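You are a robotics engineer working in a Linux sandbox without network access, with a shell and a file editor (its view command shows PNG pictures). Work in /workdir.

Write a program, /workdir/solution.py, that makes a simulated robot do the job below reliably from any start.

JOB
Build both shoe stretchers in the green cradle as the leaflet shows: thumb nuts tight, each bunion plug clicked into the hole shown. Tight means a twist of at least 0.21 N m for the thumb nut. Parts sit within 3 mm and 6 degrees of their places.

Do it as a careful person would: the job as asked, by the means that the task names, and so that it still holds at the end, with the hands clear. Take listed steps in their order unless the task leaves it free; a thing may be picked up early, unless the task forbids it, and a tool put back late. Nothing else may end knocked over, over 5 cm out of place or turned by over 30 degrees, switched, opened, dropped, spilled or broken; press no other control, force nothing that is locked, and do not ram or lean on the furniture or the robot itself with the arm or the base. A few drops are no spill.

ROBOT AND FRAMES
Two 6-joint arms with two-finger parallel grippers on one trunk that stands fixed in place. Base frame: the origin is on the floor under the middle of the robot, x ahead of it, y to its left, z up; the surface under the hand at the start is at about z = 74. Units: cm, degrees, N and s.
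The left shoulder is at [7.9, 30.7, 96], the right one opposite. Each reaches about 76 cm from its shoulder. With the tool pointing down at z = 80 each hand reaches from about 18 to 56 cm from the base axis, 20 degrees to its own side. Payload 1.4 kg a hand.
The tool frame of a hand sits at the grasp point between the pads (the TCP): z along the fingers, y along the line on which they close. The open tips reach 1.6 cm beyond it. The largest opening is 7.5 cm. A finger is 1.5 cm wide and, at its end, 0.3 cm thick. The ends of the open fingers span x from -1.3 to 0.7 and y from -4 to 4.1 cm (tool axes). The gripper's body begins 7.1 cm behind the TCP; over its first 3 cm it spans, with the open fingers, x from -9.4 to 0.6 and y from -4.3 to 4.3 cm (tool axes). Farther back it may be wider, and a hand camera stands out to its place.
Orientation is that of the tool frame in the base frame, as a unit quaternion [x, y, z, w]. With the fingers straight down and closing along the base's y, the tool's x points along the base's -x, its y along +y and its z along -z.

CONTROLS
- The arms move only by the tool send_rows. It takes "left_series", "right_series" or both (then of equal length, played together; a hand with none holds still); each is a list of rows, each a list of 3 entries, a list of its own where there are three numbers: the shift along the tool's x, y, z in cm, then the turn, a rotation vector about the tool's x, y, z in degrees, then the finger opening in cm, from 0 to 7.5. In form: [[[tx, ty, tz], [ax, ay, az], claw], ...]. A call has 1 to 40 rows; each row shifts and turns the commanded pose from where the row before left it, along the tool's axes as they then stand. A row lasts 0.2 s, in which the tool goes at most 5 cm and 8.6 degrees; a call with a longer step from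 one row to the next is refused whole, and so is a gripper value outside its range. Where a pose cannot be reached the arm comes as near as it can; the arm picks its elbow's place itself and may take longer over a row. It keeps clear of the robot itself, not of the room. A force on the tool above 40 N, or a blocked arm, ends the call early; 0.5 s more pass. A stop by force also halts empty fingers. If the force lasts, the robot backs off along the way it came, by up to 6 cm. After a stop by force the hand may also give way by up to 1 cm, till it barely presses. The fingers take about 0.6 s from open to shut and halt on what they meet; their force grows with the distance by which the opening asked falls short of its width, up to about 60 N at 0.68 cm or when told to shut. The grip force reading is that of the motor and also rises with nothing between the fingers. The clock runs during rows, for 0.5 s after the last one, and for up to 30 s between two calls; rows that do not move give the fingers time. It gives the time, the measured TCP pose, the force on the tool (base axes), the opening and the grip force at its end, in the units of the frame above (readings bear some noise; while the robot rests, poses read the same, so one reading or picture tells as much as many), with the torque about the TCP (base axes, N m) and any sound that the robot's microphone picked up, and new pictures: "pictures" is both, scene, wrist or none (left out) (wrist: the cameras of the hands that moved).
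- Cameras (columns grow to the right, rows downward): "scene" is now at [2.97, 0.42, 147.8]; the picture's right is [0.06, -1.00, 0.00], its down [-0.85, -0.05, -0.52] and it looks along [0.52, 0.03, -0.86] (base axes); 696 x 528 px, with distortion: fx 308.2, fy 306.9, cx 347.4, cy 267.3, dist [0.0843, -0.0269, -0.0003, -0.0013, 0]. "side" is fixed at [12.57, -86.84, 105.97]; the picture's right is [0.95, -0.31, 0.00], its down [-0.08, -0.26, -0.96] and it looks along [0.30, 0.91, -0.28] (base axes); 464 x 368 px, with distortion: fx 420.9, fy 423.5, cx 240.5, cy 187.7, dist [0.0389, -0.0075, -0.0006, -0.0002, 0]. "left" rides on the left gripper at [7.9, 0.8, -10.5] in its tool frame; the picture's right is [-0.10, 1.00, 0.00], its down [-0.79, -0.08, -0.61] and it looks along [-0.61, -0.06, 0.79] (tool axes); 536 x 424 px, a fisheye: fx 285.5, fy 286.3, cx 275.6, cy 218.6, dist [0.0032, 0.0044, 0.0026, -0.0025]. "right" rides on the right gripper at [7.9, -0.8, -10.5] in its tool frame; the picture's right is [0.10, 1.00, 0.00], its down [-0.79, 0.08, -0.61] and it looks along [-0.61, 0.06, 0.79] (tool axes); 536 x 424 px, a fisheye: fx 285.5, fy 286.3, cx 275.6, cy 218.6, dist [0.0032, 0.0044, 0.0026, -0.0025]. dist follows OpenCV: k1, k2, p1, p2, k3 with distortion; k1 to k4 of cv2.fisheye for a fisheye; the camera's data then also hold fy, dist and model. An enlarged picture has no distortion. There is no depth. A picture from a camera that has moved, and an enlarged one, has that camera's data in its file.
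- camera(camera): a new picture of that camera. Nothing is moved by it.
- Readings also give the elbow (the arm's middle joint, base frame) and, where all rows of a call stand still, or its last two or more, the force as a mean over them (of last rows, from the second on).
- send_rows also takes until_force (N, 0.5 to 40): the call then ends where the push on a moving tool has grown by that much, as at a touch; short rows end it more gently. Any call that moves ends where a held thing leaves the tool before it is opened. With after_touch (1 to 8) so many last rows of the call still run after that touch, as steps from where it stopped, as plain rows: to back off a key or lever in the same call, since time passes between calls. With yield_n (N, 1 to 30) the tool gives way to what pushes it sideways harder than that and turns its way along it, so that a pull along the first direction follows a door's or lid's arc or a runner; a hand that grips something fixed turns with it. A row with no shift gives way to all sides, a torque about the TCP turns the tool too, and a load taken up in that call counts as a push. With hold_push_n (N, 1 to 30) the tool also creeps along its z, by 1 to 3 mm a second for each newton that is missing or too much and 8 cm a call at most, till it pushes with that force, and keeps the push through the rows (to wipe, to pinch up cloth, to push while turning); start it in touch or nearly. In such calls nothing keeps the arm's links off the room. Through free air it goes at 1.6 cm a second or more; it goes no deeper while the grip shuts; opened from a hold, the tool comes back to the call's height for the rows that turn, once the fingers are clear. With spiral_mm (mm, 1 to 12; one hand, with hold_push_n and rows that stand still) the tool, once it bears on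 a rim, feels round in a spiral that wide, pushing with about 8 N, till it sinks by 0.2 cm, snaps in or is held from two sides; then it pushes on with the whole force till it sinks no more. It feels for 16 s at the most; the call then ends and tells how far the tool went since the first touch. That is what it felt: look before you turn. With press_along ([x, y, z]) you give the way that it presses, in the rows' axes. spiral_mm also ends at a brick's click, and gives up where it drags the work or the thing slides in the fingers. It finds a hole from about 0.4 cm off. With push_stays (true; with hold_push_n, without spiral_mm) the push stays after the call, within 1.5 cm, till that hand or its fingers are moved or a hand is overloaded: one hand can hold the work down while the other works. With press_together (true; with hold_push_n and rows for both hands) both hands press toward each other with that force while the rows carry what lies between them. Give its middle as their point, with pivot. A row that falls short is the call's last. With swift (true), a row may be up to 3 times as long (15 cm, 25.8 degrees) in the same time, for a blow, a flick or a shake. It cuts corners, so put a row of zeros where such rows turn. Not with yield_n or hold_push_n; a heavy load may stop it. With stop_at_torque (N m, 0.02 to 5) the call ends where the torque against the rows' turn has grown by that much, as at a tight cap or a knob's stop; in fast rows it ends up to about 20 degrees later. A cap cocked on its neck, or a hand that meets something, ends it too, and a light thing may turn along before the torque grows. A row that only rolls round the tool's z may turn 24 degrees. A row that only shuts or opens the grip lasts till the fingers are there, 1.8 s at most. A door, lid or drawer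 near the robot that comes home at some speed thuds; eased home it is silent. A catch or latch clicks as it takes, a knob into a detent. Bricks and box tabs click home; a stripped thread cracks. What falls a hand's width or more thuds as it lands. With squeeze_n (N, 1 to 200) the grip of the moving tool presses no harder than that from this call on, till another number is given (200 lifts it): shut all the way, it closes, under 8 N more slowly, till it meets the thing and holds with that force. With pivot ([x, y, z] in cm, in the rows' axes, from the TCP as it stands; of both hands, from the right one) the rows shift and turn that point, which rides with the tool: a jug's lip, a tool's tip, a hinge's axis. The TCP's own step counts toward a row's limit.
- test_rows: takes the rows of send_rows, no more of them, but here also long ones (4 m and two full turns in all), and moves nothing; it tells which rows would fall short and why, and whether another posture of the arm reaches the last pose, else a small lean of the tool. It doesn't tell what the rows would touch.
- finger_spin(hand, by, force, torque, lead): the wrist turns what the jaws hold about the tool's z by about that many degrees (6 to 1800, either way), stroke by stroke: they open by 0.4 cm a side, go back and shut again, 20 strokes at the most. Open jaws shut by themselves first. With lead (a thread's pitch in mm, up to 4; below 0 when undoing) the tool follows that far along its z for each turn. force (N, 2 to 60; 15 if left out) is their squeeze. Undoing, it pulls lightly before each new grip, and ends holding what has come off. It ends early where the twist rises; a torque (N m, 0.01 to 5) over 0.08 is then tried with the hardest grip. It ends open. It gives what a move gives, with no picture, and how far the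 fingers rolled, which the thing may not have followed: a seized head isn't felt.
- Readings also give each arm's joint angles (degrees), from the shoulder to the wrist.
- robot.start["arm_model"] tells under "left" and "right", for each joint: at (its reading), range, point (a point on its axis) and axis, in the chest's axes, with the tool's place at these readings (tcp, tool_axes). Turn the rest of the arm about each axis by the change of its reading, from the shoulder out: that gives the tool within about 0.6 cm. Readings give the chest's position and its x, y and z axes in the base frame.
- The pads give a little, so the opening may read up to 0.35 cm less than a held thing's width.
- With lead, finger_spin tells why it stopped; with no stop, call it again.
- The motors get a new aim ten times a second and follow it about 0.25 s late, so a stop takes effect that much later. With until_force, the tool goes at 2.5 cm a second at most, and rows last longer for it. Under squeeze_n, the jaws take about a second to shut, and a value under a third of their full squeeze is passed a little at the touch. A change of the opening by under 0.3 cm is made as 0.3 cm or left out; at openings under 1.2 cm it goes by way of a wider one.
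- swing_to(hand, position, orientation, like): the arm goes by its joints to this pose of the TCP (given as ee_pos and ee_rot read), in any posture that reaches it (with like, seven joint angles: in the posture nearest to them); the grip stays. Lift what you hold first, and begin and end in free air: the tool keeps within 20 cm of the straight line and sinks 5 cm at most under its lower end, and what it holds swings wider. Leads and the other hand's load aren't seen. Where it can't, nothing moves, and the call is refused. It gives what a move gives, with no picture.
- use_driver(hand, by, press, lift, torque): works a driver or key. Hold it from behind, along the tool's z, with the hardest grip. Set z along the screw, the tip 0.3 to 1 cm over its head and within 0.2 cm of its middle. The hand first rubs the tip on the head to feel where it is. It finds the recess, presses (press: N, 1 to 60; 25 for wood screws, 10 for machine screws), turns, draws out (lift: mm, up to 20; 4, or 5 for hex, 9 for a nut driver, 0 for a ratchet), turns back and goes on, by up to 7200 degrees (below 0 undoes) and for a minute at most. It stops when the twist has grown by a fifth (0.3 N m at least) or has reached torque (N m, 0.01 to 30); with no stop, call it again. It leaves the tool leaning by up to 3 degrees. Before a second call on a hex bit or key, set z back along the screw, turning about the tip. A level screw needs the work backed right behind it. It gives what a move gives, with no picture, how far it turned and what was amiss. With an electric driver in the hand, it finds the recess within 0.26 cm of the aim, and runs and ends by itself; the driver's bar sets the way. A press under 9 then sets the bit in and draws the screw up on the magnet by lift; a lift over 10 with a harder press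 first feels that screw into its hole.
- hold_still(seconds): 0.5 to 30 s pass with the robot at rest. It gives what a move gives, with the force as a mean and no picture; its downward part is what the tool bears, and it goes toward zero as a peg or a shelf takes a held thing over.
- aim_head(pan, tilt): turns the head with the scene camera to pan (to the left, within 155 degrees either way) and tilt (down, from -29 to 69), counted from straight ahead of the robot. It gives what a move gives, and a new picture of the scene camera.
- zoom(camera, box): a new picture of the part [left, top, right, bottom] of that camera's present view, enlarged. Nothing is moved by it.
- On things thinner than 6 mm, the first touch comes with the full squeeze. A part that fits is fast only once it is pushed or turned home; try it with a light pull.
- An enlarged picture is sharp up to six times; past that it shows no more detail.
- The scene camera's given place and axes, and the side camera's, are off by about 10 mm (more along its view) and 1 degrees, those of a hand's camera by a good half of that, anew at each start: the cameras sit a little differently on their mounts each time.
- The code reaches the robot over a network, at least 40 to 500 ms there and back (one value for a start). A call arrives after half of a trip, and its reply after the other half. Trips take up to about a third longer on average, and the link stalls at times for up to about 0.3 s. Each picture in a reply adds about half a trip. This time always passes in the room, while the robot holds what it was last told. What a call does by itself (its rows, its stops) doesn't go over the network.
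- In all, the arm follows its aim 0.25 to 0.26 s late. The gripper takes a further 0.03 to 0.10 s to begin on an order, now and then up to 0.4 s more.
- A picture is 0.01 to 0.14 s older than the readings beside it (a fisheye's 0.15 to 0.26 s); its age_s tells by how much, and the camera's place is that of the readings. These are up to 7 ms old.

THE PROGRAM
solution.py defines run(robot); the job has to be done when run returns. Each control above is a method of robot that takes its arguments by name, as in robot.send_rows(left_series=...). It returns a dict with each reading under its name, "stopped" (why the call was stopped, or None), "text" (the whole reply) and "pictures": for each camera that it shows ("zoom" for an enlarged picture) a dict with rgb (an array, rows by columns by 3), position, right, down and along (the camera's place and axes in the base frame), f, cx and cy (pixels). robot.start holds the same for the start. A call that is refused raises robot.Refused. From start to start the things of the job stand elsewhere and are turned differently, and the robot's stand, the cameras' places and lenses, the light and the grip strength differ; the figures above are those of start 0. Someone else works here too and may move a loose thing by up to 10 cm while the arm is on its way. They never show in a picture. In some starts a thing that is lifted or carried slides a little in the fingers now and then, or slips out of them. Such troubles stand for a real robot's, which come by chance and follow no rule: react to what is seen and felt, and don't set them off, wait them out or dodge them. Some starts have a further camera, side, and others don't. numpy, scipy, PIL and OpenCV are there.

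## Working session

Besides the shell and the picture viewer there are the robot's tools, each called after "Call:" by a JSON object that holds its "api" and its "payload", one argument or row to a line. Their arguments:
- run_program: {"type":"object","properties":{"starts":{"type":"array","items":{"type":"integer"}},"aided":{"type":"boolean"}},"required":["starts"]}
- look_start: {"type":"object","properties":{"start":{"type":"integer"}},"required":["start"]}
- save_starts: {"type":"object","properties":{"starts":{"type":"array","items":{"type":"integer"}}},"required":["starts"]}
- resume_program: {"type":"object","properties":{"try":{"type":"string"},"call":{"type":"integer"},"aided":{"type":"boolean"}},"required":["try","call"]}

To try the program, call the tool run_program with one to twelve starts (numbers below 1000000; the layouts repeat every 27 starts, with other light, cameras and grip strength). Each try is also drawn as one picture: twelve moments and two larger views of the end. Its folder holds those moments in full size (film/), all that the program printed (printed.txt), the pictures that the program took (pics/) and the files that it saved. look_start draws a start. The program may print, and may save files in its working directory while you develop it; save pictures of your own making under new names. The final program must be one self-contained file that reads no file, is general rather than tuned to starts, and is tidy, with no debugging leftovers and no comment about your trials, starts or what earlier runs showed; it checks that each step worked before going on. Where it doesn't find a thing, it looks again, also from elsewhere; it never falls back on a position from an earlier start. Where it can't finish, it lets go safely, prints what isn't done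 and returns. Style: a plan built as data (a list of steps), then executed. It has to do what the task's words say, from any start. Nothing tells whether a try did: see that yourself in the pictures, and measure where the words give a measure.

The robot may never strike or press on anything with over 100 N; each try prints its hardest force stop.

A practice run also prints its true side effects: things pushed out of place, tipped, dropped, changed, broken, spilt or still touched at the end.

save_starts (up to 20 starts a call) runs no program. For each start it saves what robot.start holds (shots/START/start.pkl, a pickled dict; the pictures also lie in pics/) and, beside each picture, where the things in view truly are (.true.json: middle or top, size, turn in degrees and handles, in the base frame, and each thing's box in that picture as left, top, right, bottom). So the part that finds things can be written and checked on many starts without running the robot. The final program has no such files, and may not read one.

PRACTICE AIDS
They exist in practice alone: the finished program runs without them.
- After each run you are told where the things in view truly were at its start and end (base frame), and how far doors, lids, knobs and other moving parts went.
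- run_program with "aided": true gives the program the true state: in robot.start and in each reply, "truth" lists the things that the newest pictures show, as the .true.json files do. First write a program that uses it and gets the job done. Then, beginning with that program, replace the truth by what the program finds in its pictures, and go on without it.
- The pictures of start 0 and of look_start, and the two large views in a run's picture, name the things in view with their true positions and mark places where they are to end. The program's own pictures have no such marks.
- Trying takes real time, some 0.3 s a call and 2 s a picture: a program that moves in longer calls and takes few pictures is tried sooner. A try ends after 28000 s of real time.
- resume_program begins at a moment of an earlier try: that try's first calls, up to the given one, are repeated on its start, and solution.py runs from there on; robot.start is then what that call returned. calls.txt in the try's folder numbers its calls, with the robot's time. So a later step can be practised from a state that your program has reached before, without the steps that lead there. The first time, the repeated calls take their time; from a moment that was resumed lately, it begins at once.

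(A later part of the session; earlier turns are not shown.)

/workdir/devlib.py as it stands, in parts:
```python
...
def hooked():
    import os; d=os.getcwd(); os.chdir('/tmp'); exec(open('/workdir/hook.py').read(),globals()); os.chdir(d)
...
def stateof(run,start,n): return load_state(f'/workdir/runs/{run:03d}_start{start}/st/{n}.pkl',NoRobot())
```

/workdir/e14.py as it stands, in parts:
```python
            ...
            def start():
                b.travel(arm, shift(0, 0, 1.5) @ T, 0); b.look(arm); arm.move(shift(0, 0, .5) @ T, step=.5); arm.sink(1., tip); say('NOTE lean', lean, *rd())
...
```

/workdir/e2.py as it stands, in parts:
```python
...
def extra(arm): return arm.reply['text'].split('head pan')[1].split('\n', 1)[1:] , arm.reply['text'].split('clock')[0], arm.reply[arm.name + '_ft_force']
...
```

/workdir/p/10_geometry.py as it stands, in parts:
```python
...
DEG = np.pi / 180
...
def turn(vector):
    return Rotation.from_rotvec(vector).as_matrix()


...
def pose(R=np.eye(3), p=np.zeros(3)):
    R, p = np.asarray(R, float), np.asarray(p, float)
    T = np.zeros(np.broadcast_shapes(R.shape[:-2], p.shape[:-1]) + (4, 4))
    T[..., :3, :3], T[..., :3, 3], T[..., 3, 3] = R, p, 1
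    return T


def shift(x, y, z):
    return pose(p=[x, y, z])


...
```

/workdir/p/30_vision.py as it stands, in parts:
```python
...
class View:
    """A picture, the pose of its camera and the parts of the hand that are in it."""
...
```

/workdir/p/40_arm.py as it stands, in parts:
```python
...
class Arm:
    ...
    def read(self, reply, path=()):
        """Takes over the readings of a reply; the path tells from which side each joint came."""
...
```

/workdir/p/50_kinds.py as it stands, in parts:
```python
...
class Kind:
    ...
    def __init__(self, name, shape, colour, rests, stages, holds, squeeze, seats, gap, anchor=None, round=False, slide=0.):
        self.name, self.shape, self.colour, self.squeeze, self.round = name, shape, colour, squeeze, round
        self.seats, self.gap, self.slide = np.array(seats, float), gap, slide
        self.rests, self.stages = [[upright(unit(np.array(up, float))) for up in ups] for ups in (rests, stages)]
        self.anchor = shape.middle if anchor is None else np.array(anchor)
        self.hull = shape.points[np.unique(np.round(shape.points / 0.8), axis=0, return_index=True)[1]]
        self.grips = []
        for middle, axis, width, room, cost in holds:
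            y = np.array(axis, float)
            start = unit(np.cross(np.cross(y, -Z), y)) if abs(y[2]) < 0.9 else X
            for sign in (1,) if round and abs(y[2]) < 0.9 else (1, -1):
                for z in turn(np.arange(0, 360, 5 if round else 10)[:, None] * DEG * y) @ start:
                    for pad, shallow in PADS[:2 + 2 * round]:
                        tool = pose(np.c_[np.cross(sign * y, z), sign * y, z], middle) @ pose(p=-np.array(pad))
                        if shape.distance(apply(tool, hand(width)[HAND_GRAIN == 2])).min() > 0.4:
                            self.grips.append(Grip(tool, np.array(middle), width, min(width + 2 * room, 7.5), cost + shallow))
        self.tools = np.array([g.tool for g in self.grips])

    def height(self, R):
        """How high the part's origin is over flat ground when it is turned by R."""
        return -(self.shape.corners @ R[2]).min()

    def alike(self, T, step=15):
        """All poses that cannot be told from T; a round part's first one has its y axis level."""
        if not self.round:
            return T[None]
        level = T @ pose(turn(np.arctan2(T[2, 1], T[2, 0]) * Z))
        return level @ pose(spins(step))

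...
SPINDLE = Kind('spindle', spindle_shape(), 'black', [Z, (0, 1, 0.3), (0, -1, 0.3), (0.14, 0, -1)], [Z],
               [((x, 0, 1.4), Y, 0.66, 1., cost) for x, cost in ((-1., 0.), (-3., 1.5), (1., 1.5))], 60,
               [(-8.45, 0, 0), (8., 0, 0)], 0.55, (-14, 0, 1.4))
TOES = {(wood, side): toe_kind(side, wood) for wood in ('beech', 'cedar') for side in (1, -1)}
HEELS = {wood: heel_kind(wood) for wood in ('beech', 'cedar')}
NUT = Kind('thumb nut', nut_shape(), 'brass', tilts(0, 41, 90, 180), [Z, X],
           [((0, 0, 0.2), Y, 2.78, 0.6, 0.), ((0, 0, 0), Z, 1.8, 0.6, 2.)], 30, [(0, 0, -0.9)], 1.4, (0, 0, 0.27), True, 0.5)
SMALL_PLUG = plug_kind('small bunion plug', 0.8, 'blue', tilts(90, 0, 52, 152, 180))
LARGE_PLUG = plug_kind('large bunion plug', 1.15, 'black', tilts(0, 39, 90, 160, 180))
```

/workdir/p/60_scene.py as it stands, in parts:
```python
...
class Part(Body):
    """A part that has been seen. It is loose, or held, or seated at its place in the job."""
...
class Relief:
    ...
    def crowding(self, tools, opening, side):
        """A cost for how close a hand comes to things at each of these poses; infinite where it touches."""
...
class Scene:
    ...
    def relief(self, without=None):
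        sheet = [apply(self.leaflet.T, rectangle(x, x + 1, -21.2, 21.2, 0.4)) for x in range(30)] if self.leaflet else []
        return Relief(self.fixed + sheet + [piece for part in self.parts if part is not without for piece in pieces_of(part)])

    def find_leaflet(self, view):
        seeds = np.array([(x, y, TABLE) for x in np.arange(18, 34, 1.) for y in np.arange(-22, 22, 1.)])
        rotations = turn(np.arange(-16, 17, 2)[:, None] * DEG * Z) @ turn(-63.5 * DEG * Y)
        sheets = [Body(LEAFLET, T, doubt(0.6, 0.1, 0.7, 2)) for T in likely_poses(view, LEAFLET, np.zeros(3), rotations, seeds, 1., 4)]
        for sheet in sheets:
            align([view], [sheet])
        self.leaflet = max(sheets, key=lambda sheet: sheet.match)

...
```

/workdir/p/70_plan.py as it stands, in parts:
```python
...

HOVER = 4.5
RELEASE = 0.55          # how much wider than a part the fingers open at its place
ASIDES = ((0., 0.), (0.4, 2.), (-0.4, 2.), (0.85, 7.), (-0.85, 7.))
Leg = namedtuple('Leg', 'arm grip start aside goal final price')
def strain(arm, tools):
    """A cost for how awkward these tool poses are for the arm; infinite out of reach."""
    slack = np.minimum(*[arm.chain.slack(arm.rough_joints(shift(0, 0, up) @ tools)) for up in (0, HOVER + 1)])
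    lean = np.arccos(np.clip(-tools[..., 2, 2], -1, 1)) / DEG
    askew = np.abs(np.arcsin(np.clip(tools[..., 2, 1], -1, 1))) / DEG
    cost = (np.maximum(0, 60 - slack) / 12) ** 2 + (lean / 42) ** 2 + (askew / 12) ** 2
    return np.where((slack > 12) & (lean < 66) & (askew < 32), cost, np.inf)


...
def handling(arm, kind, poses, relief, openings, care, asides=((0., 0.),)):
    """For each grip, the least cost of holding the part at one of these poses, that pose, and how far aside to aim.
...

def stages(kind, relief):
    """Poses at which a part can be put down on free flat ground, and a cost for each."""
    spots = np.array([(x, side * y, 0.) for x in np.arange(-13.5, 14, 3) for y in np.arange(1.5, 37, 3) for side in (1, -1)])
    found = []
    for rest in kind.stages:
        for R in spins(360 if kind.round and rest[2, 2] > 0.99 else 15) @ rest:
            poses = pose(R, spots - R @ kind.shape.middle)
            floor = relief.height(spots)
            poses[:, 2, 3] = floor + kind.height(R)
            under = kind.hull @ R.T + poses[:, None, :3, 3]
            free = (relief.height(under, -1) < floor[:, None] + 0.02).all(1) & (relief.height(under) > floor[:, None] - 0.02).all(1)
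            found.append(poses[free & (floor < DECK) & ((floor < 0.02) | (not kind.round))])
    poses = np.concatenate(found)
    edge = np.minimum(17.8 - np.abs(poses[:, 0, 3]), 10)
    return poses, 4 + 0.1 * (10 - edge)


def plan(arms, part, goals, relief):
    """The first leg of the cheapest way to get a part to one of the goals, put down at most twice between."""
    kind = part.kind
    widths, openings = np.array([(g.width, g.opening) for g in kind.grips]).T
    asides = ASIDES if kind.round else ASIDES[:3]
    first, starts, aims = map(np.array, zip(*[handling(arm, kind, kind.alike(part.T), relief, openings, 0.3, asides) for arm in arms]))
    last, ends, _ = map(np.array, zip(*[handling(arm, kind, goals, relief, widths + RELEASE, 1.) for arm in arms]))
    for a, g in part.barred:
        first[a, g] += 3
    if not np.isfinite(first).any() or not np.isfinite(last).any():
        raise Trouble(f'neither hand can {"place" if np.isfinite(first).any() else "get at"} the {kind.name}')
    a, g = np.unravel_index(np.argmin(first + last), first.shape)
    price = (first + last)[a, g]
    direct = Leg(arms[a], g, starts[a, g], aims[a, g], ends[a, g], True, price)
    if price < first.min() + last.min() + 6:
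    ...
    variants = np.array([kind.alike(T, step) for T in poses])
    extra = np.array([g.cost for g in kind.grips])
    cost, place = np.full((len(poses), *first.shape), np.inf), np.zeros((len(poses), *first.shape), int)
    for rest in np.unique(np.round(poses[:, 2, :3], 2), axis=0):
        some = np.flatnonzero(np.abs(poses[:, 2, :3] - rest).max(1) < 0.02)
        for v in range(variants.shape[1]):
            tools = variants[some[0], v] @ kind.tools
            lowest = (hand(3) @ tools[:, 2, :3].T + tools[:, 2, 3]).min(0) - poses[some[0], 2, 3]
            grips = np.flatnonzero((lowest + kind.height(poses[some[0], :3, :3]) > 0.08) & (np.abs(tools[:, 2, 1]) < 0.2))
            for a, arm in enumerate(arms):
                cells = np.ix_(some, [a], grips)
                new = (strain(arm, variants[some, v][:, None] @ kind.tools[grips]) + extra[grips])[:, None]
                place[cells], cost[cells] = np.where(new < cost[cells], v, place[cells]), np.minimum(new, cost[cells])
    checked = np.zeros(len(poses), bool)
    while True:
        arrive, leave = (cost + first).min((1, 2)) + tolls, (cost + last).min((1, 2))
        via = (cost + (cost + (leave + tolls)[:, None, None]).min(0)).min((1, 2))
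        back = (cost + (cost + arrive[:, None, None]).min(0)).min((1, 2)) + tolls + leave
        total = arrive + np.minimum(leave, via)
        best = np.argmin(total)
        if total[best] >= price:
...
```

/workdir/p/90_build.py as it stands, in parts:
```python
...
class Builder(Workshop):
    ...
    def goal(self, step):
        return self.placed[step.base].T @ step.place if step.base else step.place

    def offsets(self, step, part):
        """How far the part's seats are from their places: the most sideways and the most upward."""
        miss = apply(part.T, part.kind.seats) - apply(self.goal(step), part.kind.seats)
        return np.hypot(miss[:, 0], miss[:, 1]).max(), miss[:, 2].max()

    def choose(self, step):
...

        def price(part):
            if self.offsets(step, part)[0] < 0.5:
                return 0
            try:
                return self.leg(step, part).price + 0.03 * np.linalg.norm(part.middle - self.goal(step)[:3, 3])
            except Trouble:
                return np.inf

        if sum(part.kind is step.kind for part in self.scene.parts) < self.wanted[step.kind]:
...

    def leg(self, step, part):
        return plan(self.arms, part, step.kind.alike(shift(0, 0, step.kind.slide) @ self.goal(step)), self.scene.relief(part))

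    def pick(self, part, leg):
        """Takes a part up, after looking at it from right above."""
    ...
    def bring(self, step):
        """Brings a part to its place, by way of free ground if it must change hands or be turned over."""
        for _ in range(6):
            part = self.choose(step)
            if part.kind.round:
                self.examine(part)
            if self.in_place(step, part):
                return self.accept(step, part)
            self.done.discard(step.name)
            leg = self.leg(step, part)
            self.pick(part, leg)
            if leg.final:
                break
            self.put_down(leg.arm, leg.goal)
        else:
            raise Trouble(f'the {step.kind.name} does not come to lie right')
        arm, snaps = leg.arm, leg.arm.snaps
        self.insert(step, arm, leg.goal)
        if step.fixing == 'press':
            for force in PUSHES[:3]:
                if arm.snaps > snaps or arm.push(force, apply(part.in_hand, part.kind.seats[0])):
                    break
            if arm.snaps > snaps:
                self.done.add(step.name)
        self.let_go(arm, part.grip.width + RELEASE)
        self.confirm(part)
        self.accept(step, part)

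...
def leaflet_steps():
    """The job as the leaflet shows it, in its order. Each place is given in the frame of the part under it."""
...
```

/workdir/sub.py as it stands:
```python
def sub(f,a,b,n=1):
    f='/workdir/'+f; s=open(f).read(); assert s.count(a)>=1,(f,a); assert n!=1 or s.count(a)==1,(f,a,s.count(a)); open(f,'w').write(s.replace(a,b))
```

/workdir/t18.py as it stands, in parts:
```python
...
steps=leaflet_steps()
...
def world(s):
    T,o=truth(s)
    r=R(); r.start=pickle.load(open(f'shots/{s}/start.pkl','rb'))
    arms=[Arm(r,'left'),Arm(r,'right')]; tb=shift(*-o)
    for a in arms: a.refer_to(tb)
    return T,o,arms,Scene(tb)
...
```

```bash
cd /workdir && cat hook.py full.py mk sx sm; cat devlib.py; for f in t8 t18 t19 t21; do echo "== $f"; cat $f.py; done; ls
```

```text
# ======================= development hook
import pickle, time, os, traceback, io
np.set_printoptions(precision=2, suppress=True, linewidth=200)
LOG = []; BASE = [0]
DEVF = open('dev.txt', 'w')
def say(*a):
    print(f'[{BASE[0] + len(LOG)}]', *a, file=DEVF, flush=True)
USUAL = ('clock', 'left', 'right', 'chest', 'head pan', 'taken', 'stopped in', 'stops so far')
class Rec:
    def __init__(self, robot):
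        self._r, self.start, self.Refused = robot, robot.start, robot.Refused
    def __getattr__(self, name):
        f = getattr(self._r, name)
        def call(**k):
            try:
                r = f(**k)
            except self.Refused as e:
                LOG.append((name, k, ('refused', str(e)))); say('REFUSED', name, e); raise
            LOG.append((name, k, slim(r)))
            if r.get('stopped'): say('stopped', name, r['stopped'])
            if name not in ('camera', 'zoom', 'aim_head'):
                odd = [l for l in r['text'].split('\n') if l and (not l.startswith(USUAL) or 'sound' in l)]
                if odd: say('TEXT', name, ' | '.join(odd)[:400])
            return r
        return call
def slim(r):
    if not isinstance(r, dict): return r
    r = dict(r)
    r['pictures'] = {n: {**p, 'rgb': cv2.imencode('.png', np.asarray(p['rgb']))[1]} for n, p in (r.get('pictures') or {}).items()}
    return r
def dump(robot):
    pickle.dump((slim(robot.start), LOG), open('log.pkl', 'wb'))
def overlay(view, bodies, sc=1, label=''):
    im = cv2.resize(np.clip(view.rgb, 0, 255).astype(np.uint8)[..., ::-1], None, fx=sc, fy=sc, interpolation=cv2.INTER_CUBIC)
    for b in [*bodies, *view.hand[:2]]:
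        l = view.outline(b); ok = view.clear(l.points, bodies) if b in bodies else np.ones(len(l.points), bool)
        for p, m in zip(np.round((l.pixels[ok] + .5) * sc - .5).astype(int), l.materials[ok]): im[p[1], p[0]] = (0, 0, 255) if m != 'crease' else (255, 255, 0)
    cv2.putText(im, label, (3, 14), 0, .45, (0, 255, 255), 1); return im
def describe(p):
    R = p.T[:3, :3]; return f"{p.kind.name[:14]:14s} {p.middle} tilt {np.arccos(np.clip(R[2,2],-1,1))/DEG:5.1f} yaw {(np.arctan2(R[1,2],R[0,2]) if p.kind.round else np.arctan2(R[1,0],R[0,0]))/DEG:6.1f} m {p.match:.2f} n {p.shown}"
def tw(t): return np.r_[t[:3], t[3:] / DEG]
def now(): return BASE[0] + len(LOG)
def wrap(cls, name):
    def deco(g):
        f = getattr(cls, name); setattr(cls, name, lambda self, *a, **k: g(f, self, *a, **k))
    return deco
def keep(name, im):
    os.makedirs('v', exist_ok=True); cv2.imwrite(f'v/{name}.jpg', im, [1, 92])
CUR = {}
@wrap(Workshop, 'look')
def _(f, self, arm, view=None):
    before = arm.tool(); view = f(self, arm, view); h = arm.held
    extra = f'held m {h.match:.2f}/{h.shown} vs grasp {tw(between(h.grasp, h.in_hand))}' if h else ''
    if h and CUR.get('insert'): extra += f" miss {tw(between(h.kind.nearest(self.goal(CUR['step']), h.T), h.T))}"
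    say('  look', arm.name[0], 'corr', tw(between(before, arm.tool())), f'b {self.scene.bench.match:.2f}/{self.scene.bench.shown}', extra)
    keep(f'{now():04d}', overlay(view, self.scene.bodies(), 1.5, str(now())))
    return view
@wrap(Workshop, 'survey')
def _(f, self):
    t = time.time(); f(self); say('survey', round(time.time() - t), 's; origin', inverse(self.arms[0].to_bench)[:3, 3])
    for p in self.scene.parts: say('  ', describe(p))
@wrap(Workshop, 'search')
def _(f, self, kind):
    old = list(self.scene.parts); t = time.time(); f(self, kind); say('SEARCH', kind.name, round(time.time() - t), 's')
    for p in old:
        if p not in self.scene.parts: say('   gone', describe(p))
    for p in self.scene.parts:
        if p not in old: say('   new', describe(p))
@wrap(Workshop, 'examine')
def _(f, self, part):
    views = f(self, part); say('examined', describe(part))
    if views: keep(f'{now():04d}x', np.hstack([cv2.resize(overlay(v, [part], 1.5), (400, 400)) for v in views]))
    return views
@wrap(Builder, 'pick')
def _(f, self, part, leg):
    g = part.kind.grips[leg.grip]; lean = lambda T: round(np.arccos(-(T @ g.tool)[2, 2]) / DEG)
    say('pick', describe(part), leg.arm.name, 'final' if leg.final else f'STAGE {leg.goal[:3, 3]}', f'price {leg.price:.1f} lean', lean(leg.start), lean(leg.goal), 'mid', g.middle, 'aside', leg.aside)
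    f(self, part, leg); say('picked width', leg.arm.width, 'vs plan', tw(between(inverse(g.tool), part.in_hand)))
@wrap(Builder, 'insert')
def _(f, self, step, arm, planned):
    CUR.update(step=step, insert=True)
    try: return f(self, step, arm, planned)
    finally: CUR['insert'] = False
@wrap(Builder, 'let_go')
def _(f, self, arm, *a):
    part = arm.held; v = f(self, arm, *a); say('let go', describe(part), np.array(self.offsets(CUR['step'], part))); return v
@wrap(Arm, 'settle')
def _(f, self, T, seats, height, **k):
    n = now(); r = f(self, T, seats, height, **k)
    say('  settle', now() - n, 'moves; seats', (apply(self.tool(), seats) - apply(T, seats)).ravel(), 'bend', round((self.q[2] - self.chain.zero[2]) / DEG)); return r
for _n in ('sink', 'push'):
    @wrap(Arm, _n)
    def _(f, self, *a, _n=_n):
        b = self.tool(); r = f(self, *a); say('  ' + _n.upper(), np.round(a[0], 2), '->', r, tw(between(b, self.tool())), self.reply[self.name + '_ft_force']); return r
SHARED = {**{k.name: k for k in [SPINDLE, *TOES.values(), *HEELS.values(), NUT, SMALL_PLUG, LARGE_PLUG]}}
SHARED.update({n + '/s': k.shape for n, k in list(SHARED.items())}); SHARED.update(bench=BENCH, leaflet=LEAFLET, palm=PALM, f1=FINGERS[1], f2=FINGERS[-1])
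CLASSES = {c.__name__: c for c in (Builder, Arm, Chain, View, Body, Part, Scene, Relief, Grip, Step)}
def save_state(b):
    ids = {id(v): n for n, v in {**SHARED, **CLASSES}.items()}; ids[id(b.robot)] = 'robot'; ids[id(b.scene.ground)] = 'ground'
    def flat(o, memo):
        if id(o) in ids: return ('@', ids[id(o)])
        if type(o).__name__ in ('Grip', 'Step'): return ('N', type(o).__name__, [flat(x, memo) for x in o])
        if type(o).__name__ in CLASSES:
            if id(o) not in memo:
                memo[id(o)] = None; memo[id(o)] = (type(o).__name__, {k: flat(v, memo) for k, v in o.__dict__.items() if k not in ('tones',)})
            return ('O', id(o))
        if isinstance(o, dict): return ('D', [(flat(k, memo), flat(v, memo)) for k, v in o.items() if k not in ('pictures', 'truth')])
        if isinstance(o, (list, tuple, set)): return ('L', type(o).__name__, [flat(x, memo) for x in o])
        return ('V', o)
    memo = {}; top = flat(b, memo); os.makedirs('st', exist_ok=True)
    pickle.dump((top, memo, now()), open(f'st/{now()}.pkl', 'wb'))
def load_state(path, robot):
    top, memo, n = pickle.load(open(path, 'rb')); BASE[0] = n
    shared = {**SHARED, **CLASSES, 'robot': robot, 'ground': Relief(pieces_of(Body(BENCH, np.eye(4))))}
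    objs = {i: CLASSES[c].__new__(CLASSES[c]) for i, (c, d) in memo.items()}
    def up(x):
        if x[0] == '@': return shared[x[1]]
        if x[0] == 'N': return CLASSES[x[1]](*map(up, x[2]))
        if x[0] == 'O': return objs[x[1]]
        if x[0] == 'D': return {up(k): up(v) for k, v in x[1]}
        if x[0] == 'L': return dict(list=list, tuple=tuple, set=set)[x[1]](map(up, x[2]))
        return x[1]
    for i, (c, d) in memo.items(): objs[i].__dict__.update({k: up(v) for k, v in d.items()})
    b = up(top)
    for arm in b.arms:
        if not hasattr(arm, 'commanded'): arm.aim = None; arm.bias[:] = 0
    pass; b.scene.ground = Relief([piece for body in (b.scene.bench, *b.placed.values()) for piece in pieces_of(body)])
    return b
@wrap(Builder, 'do')
def _(f, self, step):
    if step.name in self.done: return f(self, step)
    CUR['step'] = step; CUR['b'] = self; say('=====', step.name, 'clock', self.arms[0].reply['clock']); save_state(self); return f(self, step)

@wrap(Builder, 'report')
def _(f, self, step, trouble): say('NOTE TROUBLE', type(trouble).__name__, trouble, '|', ' < '.join(x.name for x in traceback.extract_tb(trouble.__traceback__)[::-1] if x.name not in ('_', '<lambda>'))); f(self, step, trouble)
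@wrap(Arm, 'lengthen')
def _(f, self, by): say('NOTE lengthen', self.name, round(by, 2)); f(self, by)
@wrap(Builder, 'stroke')
def _(f, self, arm, *a):
    q = self.arms[0].q[5], self.arms[1].q[5]; r = f(self, arm, *a)
    say('  STROKE', a[1:], 'felt', r, round((arm.q[5] - q[self.arms.index(arm)]) / DEG), 'nut', np.array(self.offsets(CUR['step'], self.placed[CUR['step'].name])))
    return r
@wrap(Scene, 'forget')
def _(f, self, views):
    gone = f(self, views)
    for p in gone: say('NOTE forgot', describe(p))
    return gone
@wrap(Arm, 'bear')
def _(f, self, force): b = self.tool(); f(self, force); say('  PUSH bear', force, tw(between(b, self.tool())), self.reply[self.name + '_ft_force'])
@wrap(Builder, 'inspect')
def _(f, self):
    say('===== inspect clock', self.arms[0].reply['clock']); save_state(self); f(self)
    for s in self.steps: p = self.placed[s.name]; say('  INSPECT', s.name, s.name in self.done, f'{p.match:.2f}/{p.shown}', np.array(self.offsets(s, p)))
final_run = run
def resume(robot, path, first=0, last=99):
    steps = leaflet_steps(); b = load_state(path, robot); b.steps = steps
    for step in steps[first:last]:
        if not b.attempt(step.name, partial(b.do, step), 4) and step.name not in b.placed: break
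    else:
        if last == 99: b.attempt('inspection', b.inspect, 2)
    b.attempt('withdrawal', b.withdraw, 3); say('===== END', [s.name for s in steps if s.name not in b.done])
def logged(robot, f, *a):
    robot = Rec(robot)
    try: f(robot, *a)
    except Exception: say(traceback.format_exc()); print(traceback.format_exc()[-300:])
    say('===== END'); dump(robot)
def run(robot): logged(robot, final_run)
#!/bin/bash
cd /workdir; cat p/[0-9]*.py hook.py $1 > solution.py && python3 -m pyflakes solution.py 2>/dev/null | grep -v -E "redefinition|imported but" | head; python3 -c "compile(open('solution.py').read(),'s','exec')"
#!/bin/bash
# one line a step
python3 - $1 <<'PY'
import sys,re
out=''
for l in open(f'/workdir/runs/{sys.argv[1]}/dev.txt'):
    m=re.match(r'\[(\d+)\] +(.*)',l)
    if not m:
        out+='\n'+l.rstrip()[:150]; continue
    n,t=m.groups()
    if t.startswith('====='): out+=f"\n[{n}] "+re.sub(r' clock.*','',t[6:]).replace('bunion plug in the ','').replace(' toe half','')+': '
    elif t.startswith('pick '): g=re.search(r'tilt +(\S+).* (left|right) (final|STAGE).*price (\S+) lean (\d+) (\d+) mid \[(.*)\]',t); out+=f"{g[3][0]}{g[2][0]}(t{float(g[1]):.0f} p{g[4]} {g[5]}/{g[6]}) "
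    elif t.startswith('SINK'): out+='v'
    elif t.startswith('PUSH'): f=t.split()[1]; out+='' if f=='4' else f' {f}'+('!' if 'stopped' in t else '')
    elif 'heard' in t: out+=' <'+re.search(r'heard: ([^|]*)',t)[1].strip()+'>'
    elif t.startswith('STROKE'): g=re.search(r'\((\d+).*felt (\S+) .*nut \[ *(\S+) +(\S+) *\]',t); out+=f" {float(g[4]):.2f}:{float(g[2]):.2f}".replace('0.','.')+('' if g[1]=='40' else '@'+g[1])
    elif t.startswith('let go'): g=re.search(r'm (\S+) n \d+ \[ *(\S+) +(\S+) *\]',t); out+=f" go(m{g[1]} {g[2]},{g[3]}) " if float(g[2])<2 else f' down(m{g[1]}) '
    elif 'TROUBLE' in t: out+=f"\n    [{n}] !! {t[13:170]}\n    "
    elif t.startswith(('NOTE','SEARCH','REFUSED','stopped')): out+=f" [{n} {t[:70]}] "
    elif t.startswith('INSPECT') and 'False' in t: out+='\n  '+t
print(out)
PY
#!/bin/bash
# short summary of a dev log
grep -hE "settle|SINK|SEEK|PUSH|STROKE|=====|let go|stopped|TEXT|Trouble|SEARCH|Error|pick |examined|REFUSED|NOTE|INSPECT" runs/$1/dev.txt | sed 's/ | stops so far: [0-9]*//' | grep -v "stops so far" | cut -c1-${2:-140} | awk '/settle/{printf "s%s ", $3; next} {print}'
import pickle,time,json,glob,sys,os
for f in sorted(glob.glob('/workdir/p/[0-9]*.py')): exec(compile(open(f).read(),f,'exec'))
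np.set_printoptions(precision=2,suppress=True,linewidth=200)
def overlay(view,bodies,sc=1,label=''):
    im=cv2.resize(np.clip(view.rgb,0,255).astype(np.uint8)[...,::-1],None,fx=sc,fy=sc,interpolation=cv2.INTER_CUBIC)
    for b in [*bodies,*view.hand[:2]]:
        l=view.outline(b); ok=view.clear(l.points,bodies) if b in bodies else np.ones(len(l.points),bool)
        for p,m in zip(np.round((l.pixels[ok]+.5)*sc-.5).astype(int),l.materials[ok]): im[p[1],p[0]]=(0,0,255) if m!='crease' else (255,255,0)
    cv2.putText(im,label,(3,14),0,.45,(0,255,255),1); return im
def tile(ims,cols,out='viz/m.png'):
    h=max(i.shape[0] for i in ims); w=max(i.shape[1] for i in ims); M=np.zeros(((len(ims)+cols-1)//cols*h,cols*w,3),np.uint8)
    for k,i in enumerate(ims): M[k//cols*h:k//cols*h+i.shape[0],k%cols*w:k%cols*w+i.shape[1]]=i
    cv2.imwrite(out,M)
def truth(s):
    T={}
    for f in glob.glob(f'/workdir/shots/{s}/pics/*.true.json'):
        for t in json.load(open(f))['things']: T[t['name'],tuple(t['centre'])]=t
    T=list(T.values()); c=[t for t in T if t['name']=='left cedar toe half'][0]['centre']
    return T,np.array([c[0]-7.6,c[1]+26.6,74.9])
KINDS={k.name:k for k in [SPINDLE,*TOES.values(),*HEELS.values(),NUT,SMALL_PLUG,LARGE_PLUG]}; KINDS['stretcher spindle']=SPINDLE
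def describe(p):
    R=p.T[:3,:3]; return f"{p.kind.name[:14]:14s} {p.middle} tilt {np.arccos(np.clip(R[2,2],-1,1))/DEG:5.1f} yaw {(np.arctan2(R[1,2],R[0,2]) if p.kind.round else np.arctan2(R[1,0],R[0,0]))/DEG:6.1f} m {p.match:.2f} n {p.shown}"
def fat(r):
    if not isinstance(r,dict): return r
    r=dict(r); r['pictures']={n:{**p,'rgb':cv2.imdecode(p['rgb'],1)} for n,p in r['pictures'].items()}; return r
class EndOfLog(BaseException): pass
class Replay:
    class Refused(Exception): pass
    def __init__(s,run,start='*',upto=10**9):
        st,s.log=pickle.load(open(glob.glob(f'/workdir/runs/{run:03d}_start{start}/log.pkl')[0],'rb')); s.start=fat(st); s.i=0; s.upto=upto
    def __getattr__(s,name):
        def call(**k):
            if s.i>=min(len(s.log),s.upto): raise EndOfLog()
            n,kk,r=s.log[s.i]
            if n!=name: raise EndOfLog(f'{s.i}: {n} logged, {name} asked')
            s.i+=1
            if isinstance(r,tuple): raise s.Refused(r[1])
            return fat(r)
        return call
WANTED = {SPINDLE: 2, **{k: 1 for k in TOES.values()}, **{k: 1 for k in HEELS.values()}, NUT: 2, SMALL_PLUG: 4, LARGE_PLUG: 3}
def cooked(d):
    v=View.__new__(View); v.__dict__.update(d); v.hand=[]; return v
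def hooked():
    import os; d=os.getcwd(); os.chdir('/tmp'); exec(open('/workdir/hook.py').read(),globals()); os.chdir(d)
class NoRobot: start=None
LOGS={}
def logof(run,start):
    if (run,start) not in LOGS: LOGS[run,start]=pickle.load(open(f'/workdir/runs/{run:03d}_start{start}/log.pkl','rb'))
    return LOGS[run,start][1]
def stateof(run,start,n): return load_state(f'/workdir/runs/{run:03d}_start{start}/st/{n}.pkl',NoRobot())
== t8
exec(open('devlib.py').read())
class R: pass
steps=leaflet_steps()
seen=set()
for s in range(17):
    T,o=truth(s); key=tuple(np.round(o,1))
    r=R(); r.start=pickle.load(open(f'shots/{s}/start.pkl','rb'))
    print(s,o,r.start['chest position'],end=' ')
    if key in seen: print(); continue
    seen.add(key)
    arms=[Arm(r,'left'),Arm(r,'right')]; tb=shift(*-o)
    for a in arms: a.refer_to(tb)
    sc=Scene(tb); placed={}
    out=[]
    for st in steps:
        goal=placed[st.base].T@st.place if st.base else st.place
        rel=sc.relief(); best=[]
        k=st.kind
        for arm in arms:
            poses=k.alike(shift(0,0,.5*(k in TOES.values()))@goal)
            tools=poses[:,None]@k.tools; cost=strain(arm,tools); some=np.isfinite(cost)
            op=np.broadcast_to([g.width+.5 for g in k.grips],cost.shape)
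            cost[some]+=rel.crowding(tools[some],op[some]); cost+=[g.cost for g in k.grips]
            i,g=np.unravel_index(cost.argmin(),cost.shape)
            best.append((cost.min(),arm.name[0],round(np.arccos(-tools[i,g,2,2])/DEG),k.grips[g].middle[0]))
        b=min(best); out.append(f'{b[0]:.1f}{b[1]}{b[2]}'+('R' if b[3]<-4 else '')+('*' if max(best)[0]==np.inf else ''))
        placed[st.name]=p=Part(k,goal,None); sc.parts.append(p)
    print(' '.join(out))
== t18
exec(open('devlib.py').read())
class R: pass
steps=leaflet_steps()
seen=set()
def world(s):
    T,o=truth(s)
    r=R(); r.start=pickle.load(open(f'shots/{s}/start.pkl','rb'))
    arms=[Arm(r,'left'),Arm(r,'right')]; tb=shift(*-o)
    for a in arms: a.refer_to(tb)
    return T,o,arms,Scene(tb)
if __name__=='__main__':
  for s in range(17):
    T,o,arms,sc=world(s); key=tuple(np.round(o,1))
    if key in seen: continue
    seen.add(key); print(s,o[:2],end=' ')
    placed={}; out=[]
    for st in steps:
        goal=placed[st.base].T@st.place if st.base else st.place
        k=st.kind
        if st.fixing=='press':
            rel=sc.relief(); w=np.array([g.width for g in k.grips])
            c=np.array([handling(arm,k,k.alike(shift(0,0,k.slide)@goal),rel,w+RELEASE,1.)[0] for arm in arms]).min(0)
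            lean=np.array([np.arctan2(-g.tool[2,0],-g.tool[2,2])/DEG if abs(g.tool[2,1])<.1 else np.nan for g in k.grips])
            out.append('/'.join(f"{c[np.abs(lean-l)<1].min():.1f}" for l in (-45,-40,-35,0,55,60)))
        placed[st.name]=p=Part(k,goal,None); sc.parts.append(p)
    print('  '.join(out))
== t19
exec(open('t18.py').read().split("if __name__")[0])
KS={'small bunion plug':SMALL_PLUG,'large bunion plug':LARGE_PLUG,'thumb nut':NUT}
for s in range(17):
    T,o,arms,sc=world(s)
    sc.find_leaflet(View(arms[0].robot.start['pictures']['scene'],shift(*-o)))
    placed={}
    for st in steps[:10]:
        placed[st.name]=p=Part(st.kind,placed[st.base].T@st.place if st.base else st.place,None); sc.parts.append(p)
    rel=sc.relief(); out=[]
    for t in T:
        if t['name'] in KS:
            k=KS[t['name']]; c=np.array(t['centre'])-o; op=np.array([g.opening for g in k.grips]); r=[]
            for yaw in (range(0,360,90) if t['tilt']>5 else [0]):
                R_=turn((yaw+t['yaw'])*DEG*Z)@turn(t['tilt']*DEG*Y); P=pose(R_,c-R_@k.shape.middle)
                r.append(min(handling(a,k,k.alike(P),rel,op,.3,ASIDES)[0].min() for a in arms))
            if max(r)>8: out.append(f"{t['name'][:5]}({c[0]:.1f},{c[1]:.1f},{c[2]:.1f}) t{t['tilt']:.0f} "+'/'.join(f'{x:.0f}' for x in r))
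    print(s,o[:2],sc.leaflet.T[:2,3],' | '.join(out))
== t21
exec(open('devlib.py').read()); hooked()
b=stateof(34,12,213); st=leaflet_steps()[5]; k=st.kind
part=[p for p in b.scene.parts if p.kind is k][0]; rel=b.scene.relief(part); goal=shift(0,0,k.slide)@b.goal(st)
for arm in b.arms:
    tools=goal@k.tools; c=strain(arm,tools)
    for g in np.flatnonzero(np.isfinite(c)):
        G=k.grips[g]; pts=apply(tools[g],HAND+HAND_SPREAD*(G.width+RELEASE)); layer, above = np.array([1, 2, 4])[HAND_GRAIN], np.array([0.08, 0.3, 0.5])[HAND_GRAIN]
        gap=pts[:,2]-rel.height(pts,layer)-above; i=gap.argmin()
        if c[g]<7: print(arm.name,G.middle,'lean',round(np.arccos(-tools[g,2,2])/DEG),f'{c[g]:.1f} gap {gap[i]:.2f}',HAND[i],pts[i],(gap<0).sum())
G.json
T0.pkl
Ts.pkl
a1.py
a2.pkl
a2.py
a3.py
aims10.pkl
b1.py
b2.py
b3.py
b4.py
b5.py
c1.py
dev.py
dev.txt
devlib.py
e1.py
e10.py
e11.py
e12.py
e13.py
e14.py
e15.py
e2.py
e3.py
e4.py
e5.py
e6.py
e7.py
e8.py
e9.py
ex.py
exp1.py
exp2.py
exp3.py
exp4.py
full.py
g1.py
g2.py
g3.py
g4.py
g5.py
geo.py
hook.py
lst.py
mk
mont.py
mounts.pkl
p
p_bak1
p_bak2
pics
rj.py
runs
shots
sm
solution.py
src
start0
sub.py
sx
t1.py
t10.py
t11.py
t12.py
t13.py
t14.py
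t15.py
t16.py
t17.py
t18.py
t19.py
t2.py
t20.py
t21.py
t22.py
t23.py
t24.py
t3.py
t4.py
t5.py
t6.py
t7.py
t8.py
t9.py
things.pkl
viz
zooms.pkl
```

```bash
cd /workdir && cat > t21.py <<'E'
exec(open('devlib.py').read()); hooked()
b=stateof(34,12,213); st=leaflet_steps()[5]; k=st.kind
part=[p for p in b.scene.parts if p.kind is k][0]; rel=b.scene.relief(part); goal=shift(0,0,k.slide)@b.goal(st)
for arm in b.arms:
    tools=goal@k.tools; c=strain(arm,tools)
    for g in np.flatnonzero(np.isfinite(c)):
        G=k.grips[g]
        if c[g]<9: print(arm.name,G.middle,'lean',round(np.arccos(-tools[g,2,2])/DEG),f'{c[g]:.1f}',rel.crowding(tools[g][None],G.width+RELEASE,arm.side))
t=time.time(); L=b.leg(st,part); print(L.price,L.final,L.arm.name,time.time()-t)
for k in (SPINDLE,NUT,SMALL_PLUG,LARGE_PLUG,*TOES.values(),*HEELS.values()): print(k.name,len(k.grips))
E
python3 t21.py | tail -50; nproc
```

```text
left [-0.4   0.01  1.5 ] lean 60 2.0 [inf]
left [-0.4   0.01  1.5 ] lean 60 2.0 [inf]
left [-0.4   0.01  1.5 ] lean 50 2.2 [inf]
left [-0.4   0.01  1.5 ] lean 50 2.1 [9.]
left [1.2  0.01 1.5 ] lean 60 2.0 [inf]
left [1.2  0.01 1.5 ] lean 60 2.0 [inf]
left [1.2  0.01 1.5 ] lean 50 3.8 [inf]
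left [1.2  0.01 1.5 ] lean 50 3.6 [9.]
left [-4.6   0.15  2.5 ] lean 60 2.0 [inf]
left [-4.6   0.15  2.5 ] lean 60 2.0 [inf]
left [-4.6   0.15  2.5 ] lean 50 1.4 [inf]
left [-4.6   0.15  2.5 ] lean 50 1.4 [inf]
left [-4.6   0.15  2.5 ] lean 40 1.9 [inf]
left [-4.6   0.15  2.5 ] lean 40 1.8 [9.]
right [-0.4   0.01  1.5 ] lean 60 8.4 [inf]
right [-0.4   0.01  1.5 ] lean 60 7.8 [inf]
right [-4.6   0.15  2.5 ] lean 60 3.0 [inf]
right [-4.6   0.15  2.5 ] lean 60 2.8 [inf]
right [-4.6   0.15  2.5 ] lean 50 8.8 [3.2]
right [-4.6   0.15  2.5 ] lean 50 8.4 [0.]
21.979777001497744 True right 0.6674363613128662
spindle 277
thumb nut 864
small bunion plug 1440
large bunion plug 1440
left beech toe half 543
right beech toe half 543
left cedar toe half 543
right cedar toe half 543
beech heel block 432
cedar heel block 432
2
```

```bash
cd /workdir && cat > t25.py <<'E'
exec(open('t18.py').read().split("if __name__")[0])
KS={'small bunion plug':SMALL_PLUG,'large bunion plug':LARGE_PLUG,'thumb nut':NUT}
for s in map(int,sys.argv[1:]):
    T,o,arms,sc=world(s)
    sc.find_leaflet(View(arms[0].robot.start['pictures']['scene'],shift(*-o)))
    placed={}
    for st in steps[:10]:
        placed[st.name]=p=Part(st.kind,placed[st.base].T@st.place if st.base else st.place,None); sc.parts.append(p)
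    t0=time.time(); rel=sc.relief(); print('start',s,o,'relief',round(time.time()-t0,2))
    for t in T:
        if t['name'] in KS:
            k=KS[t['name']]; c=np.array(t['centre'])-o
            st=[x for x in steps if x.kind is k][0]; goal=placed[st.base].T@st.place
            R_=turn((t['yaw'])*DEG*Z)@turn(t['tilt']*DEG*Y); P=Part(k,pose(R_,c-R_@k.shape.middle),None)
            t0=time.time()
            try: L=plan(arms,P,k.alike(shift(0,0,k.slide)@goal),rel); r=f'{L.price:.1f} {L.final} {L.arm.name}'
            except Trouble as e: r=str(e)
            print(f"  {t['name'][:5]}({c[0]:.1f},{c[1]:.1f},{c[2]:.1f}) t{t['tilt']:.0f}",r,f'{time.time()-t0:.1f}s')
E
python3 t25.py 0 16
```

```text
start 0 [50.5  4.5 74.9] relief 0.02
  thumb(7.1,43.3,0.9) t0 13.9 True left 0.3s
  thumb(-19.0,-36.6,0.1) t12 7.7 True right 0.4s
  small(20.1,23.0,0.2) t154 32.7 False left 16.5s
  small(-12.6,42.4,0.8) t90 13.7 False left 11.6s
  small(-3.8,-45.3,-0.1) t90 17.2 False right 8.6s
  small(-14.9,-45.5,-0.1) t90 14.2 False right 9.3s
  large(-9.2,36.9,1.1) t0 3.6 True left 0.9s
  large(-13.3,-38.8,1.1) t0 22.6 False right 11.0s
start 16 [55.5 19.5 74.9] relief 0.04
  thumb(-16.9,26.3,0.9) t0 0.7 True left 0.3s
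  thumb(-19.2,-36.8,0.5) t90 11.3 False right 16.1s
  small(-2.4,28.3,0.8) t90 13.9 False left 9.5s
  small(-9.7,36.1,0.8) t90 13.4 False left 10.4s
  small(18.8,-30.4,0.2) t180 59.6 False right 11.1s
  small(-12.5,-37.5,0.8) t90 16.4 False right 8.0s
  large(-5.6,24.7,1.1) t0 4.4 True left 0.6s
  large(-4.1,-36.0,1.1) t0 10.2 True left 10.0s
```

```bash
cd /workdir && python3 -m cProfile -s tottime t25.py 16 | head -40
```

```text
start 16 [55.5 19.5 74.9] relief 0.02
  thumb(-16.9,26.3,0.9) t0 0.7 True left 0.2s
  thumb(-19.2,-36.8,0.5) t90 11.3 False right 15.7s
  small(-2.4,28.3,0.8) t90 13.9 False left 8.9s
  small(-9.7,36.1,0.8) t90 13.4 False left 9.8s
  small(18.8,-30.4,0.2) t180 59.6 False right 10.2s
  small(-12.5,-37.5,0.8) t90 16.4 False right 7.5s
  large(-5.6,24.7,1.1) t0 4.4 True left 0.5s
  large(-4.1,-36.0,1.1) t0 10.2 True left 8.3s
         2907247 function calls (2892630 primitive calls) in 63.383 seconds

   Ordered by: internal time

   ncalls  tottime  percall  cumtime  percall filename:lineno(function)
      252   18.398    0.073   26.222    0.104 40_arm.py:44(solve)
    42361    8.672    0.000    8.672    0.000 {method 'reduce' of 'numpy.ufunc' objects}
      240    6.471    0.027   32.726    0.136 40_arm.py:139(rough_joints)
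      120    6.124    0.051   46.038    0.384 70_plan.py:10(strain)
        8    5.959    0.745   61.097    7.637 70_plan.py:62(plan)
      240    2.464    0.010    6.953    0.029 40_arm.py:63(slack)
     9206    2.093    0.000    2.101    0.000 shape_base.py:380(stack)
     7862    1.717    0.000    3.364    0.000 numeric.py:1556(cross)
    21251    1.621    0.000    1.621    0.000 {method 'astype' of 'numpy.ndarray' objects}
     3612    1.586    0.000    1.586    0.000 60_scene.py:55(cell)
     4369    1.460    0.000    1.460    0.000 _methods.py:98(_clip)
     8059    1.175    0.000    1.290    0.000 50_kinds.py:21(hand)
     3511    1.129    0.000    4.059    0.001 60_scene.py:58(height)
      671    1.117    0.002    6.337    0.009 60_scene.py:62(crowding)
    74666    0.311    0.000    0.311    0.000 10_geometry.py:31(turn)
    91235    0.211    0.000    0.502    0.000 10_geometry.py:39(pose)
    37124    0.203    0.000    1.009    0.000 50_kinds.py:64(alike)
      136    0.194    0.001    0.195    0.001 numeric.py:324(full)
     7344    0.126    0.000    0.306    0.000 20_shapes.py:93(distance)
    37136    0.111    0.000    0.277    0.000 10_geometry.py:82(spins)
    99294    0.109    0.000    0.119    0.000 _stride_tricks_impl.py:413(_broadcast_shape)
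     7598    0.102    0.000    0.144    0.000 _index_tricks_impl.py:344(__getitem__)
       10    0.101    0.010    1.146    0.115 50_kinds.py:42(__init__)
    64/61    0.092    0.001    0.102    0.002 {built-in method _imp.create_dynamic}
    47827    0.090    0.000    0.138    0.000 numeric.py:1420(normalize_axis_tuple)
    91235    0.079    0.000    0.233    0.000 _stride_tricks_impl.py:433(broadcast_shapes)
```

```bash
cd /workdir && python3 - <<'E'
from sub import sub
sub('p/70_plan.py','''def stages(kind, relief):''','''def picking(arm, part, relief):
    """What handling tells for taking a part up from where it lies."""
    kind = part.kind
    return handling(arm, kind, kind.alike(part.T), relief, [g.opening for g in kind.grips], 0.3, ASIDES[:3 + 2 * kind.round])


def stages(kind, relief):''')
sub('p/70_plan.py','''    asides = ASIDES if kind.round else ASIDES[:3]
    first, starts, aims = map(np.array, zip(*[handling(arm, kind, kind.alike(part.T), relief, openings, 0.3, asides) for arm in arms]))
''','''    first, starts, aims = map(np.array, zip(*[picking(arm, part, relief) for arm in arms]))
''')
sub('p/70_plan.py','''            grips = np.flatnonzero((lowest + kind.height(poses[some[0], :3, :3]) > 0.08) & (np.abs(tools[:, 2, 1]) < 0.2))
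            for a, arm in enumerate(arms):
                cells = np.ix_(some, [a], grips)
                new = (strain(arm, variants[some, v][:, None] @ kind.tools[grips]) + extra[grips])[:, None]
''','''            usable = (np.abs(tools[:, 2, 1]) < 0.2) & (-tools[:, 2, 2] > np.cos(MOST_LEAN * DEG))
            grips = np.flatnonzero(usable & (lowest + kind.height(poses[some[0], :3, :3]) > 0.08))
            for a, arm in enumerate(arms):
                near = some[poses[some, 1, 3] * arm.side > -24]
                cells = np.ix_(near, [a], grips)
                new = (strain(arm, variants[near, v][:, None] @ kind.tools[grips]) + extra[grips])[:, None]
''')
sub('p/70_plan.py','(lean < 66)','(lean < MOST_LEAN)')
sub('p/70_plan.py','HOVER = 4.5\n','HOVER = 4.5\nMOST_LEAN = 66          # degrees\n')
sub('p/90_build.py','''        def price(part):
            if self.offsets(step, part)[0] < 0.5:
                return 0
            try:
                return self.leg(step, part).price + 0.03 * np.linalg.norm(part.middle - self.goal(step)[:3, 3])
            except Trouble:
                return np.inf
''','''        def price(part):
            effort = min(picking(arm, part, self.scene.relief(part))[0].min() for arm in self.arms)
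            distance = np.linalg.norm(part.middle - self.goal(step)[:3, 3])
            return 0 if self.offsets(step, part)[0] < 0.5 else effort + 0.2 * distance
''')
sub('p/90_build.py','''    def leg(self, step, part):
        return plan(self.arms, part, step.kind.alike(shift(0, 0, step.kind.slide) @ self.goal(step)), self.scene.relief(part))

''','')
sub('p/90_build.py','''            leg = self.leg(step, part)
''','''            goals = step.kind.alike(shift(0, 0, step.kind.slide) @ self.goal(step))
            leg = plan(self.arms, part, goals, self.scene.relief(part))
''')
sub('p/50_kinds.py','np.arange(0, 360, 5 if round else 10)','np.arange(0, 360, 5)')
E
sed -i 's/L=b.leg(st,part)/L=plan(b.arms,part,goal[None],rel)/' t21.py
python3 t21.py | tail -48 | grep -v inf; python3 t25.py 16
```

```text
left [1.2  0.01 1.5 ] lean 50 3.6 [9.]
left [1.2  0.01 1.5 ] lean 45 8.5 [3.2]
left [1.2  0.01 1.5 ] lean 45 8.1 [3.2]
left [-4.6   0.15  2.5 ] lean 40 1.8 [9.]
left [-4.6   0.15  2.5 ] lean 35 4.8 [0.7]
left [-4.6   0.15  2.5 ] lean 35 4.8 [0.]
right [-4.6   0.15  2.5 ] lean 55 4.6 [9.]
right [-4.6   0.15  2.5 ] lean 55 4.4 [3.2]
right [-4.6   0.15  2.5 ] lean 50 8.8 [3.2]
right [-4.6   0.15  2.5 ] lean 50 8.4 [0.]
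16.941807541429206 False right 0.8177409172058105
spindle 537
thumb nut 864
small bunion plug 1440
large bunion plug 1440
left beech toe half 1083
right beech toe half 1083
left cedar toe half 1083
right cedar toe half 1083
beech heel block 864
cedar heel block 864
start 16 [55.5 19.5 74.9] relief 0.02
  thumb(-16.9,26.3,0.9) t0 0.7 True left 0.2s
  thumb(-19.2,-36.8,0.5) t90 11.9 False right 9.6s
  small(-2.4,28.3,0.8) t90 13.9 False left 6.1s
  small(-9.7,36.1,0.8) t90 13.4 False left 6.0s
  small(18.8,-30.4,0.2) t180 59.7 False right 6.7s
  small(-12.5,-37.5,0.8) t90 16.4 False right 5.3s
  large(-5.6,24.7,1.1) t0 4.4 True left 0.4s
  large(-4.1,-36.0,1.1) t0 10.2 True left 5.9s
```

```bash
cd /workdir && ./mk full.py
```

```text
(no output)
```

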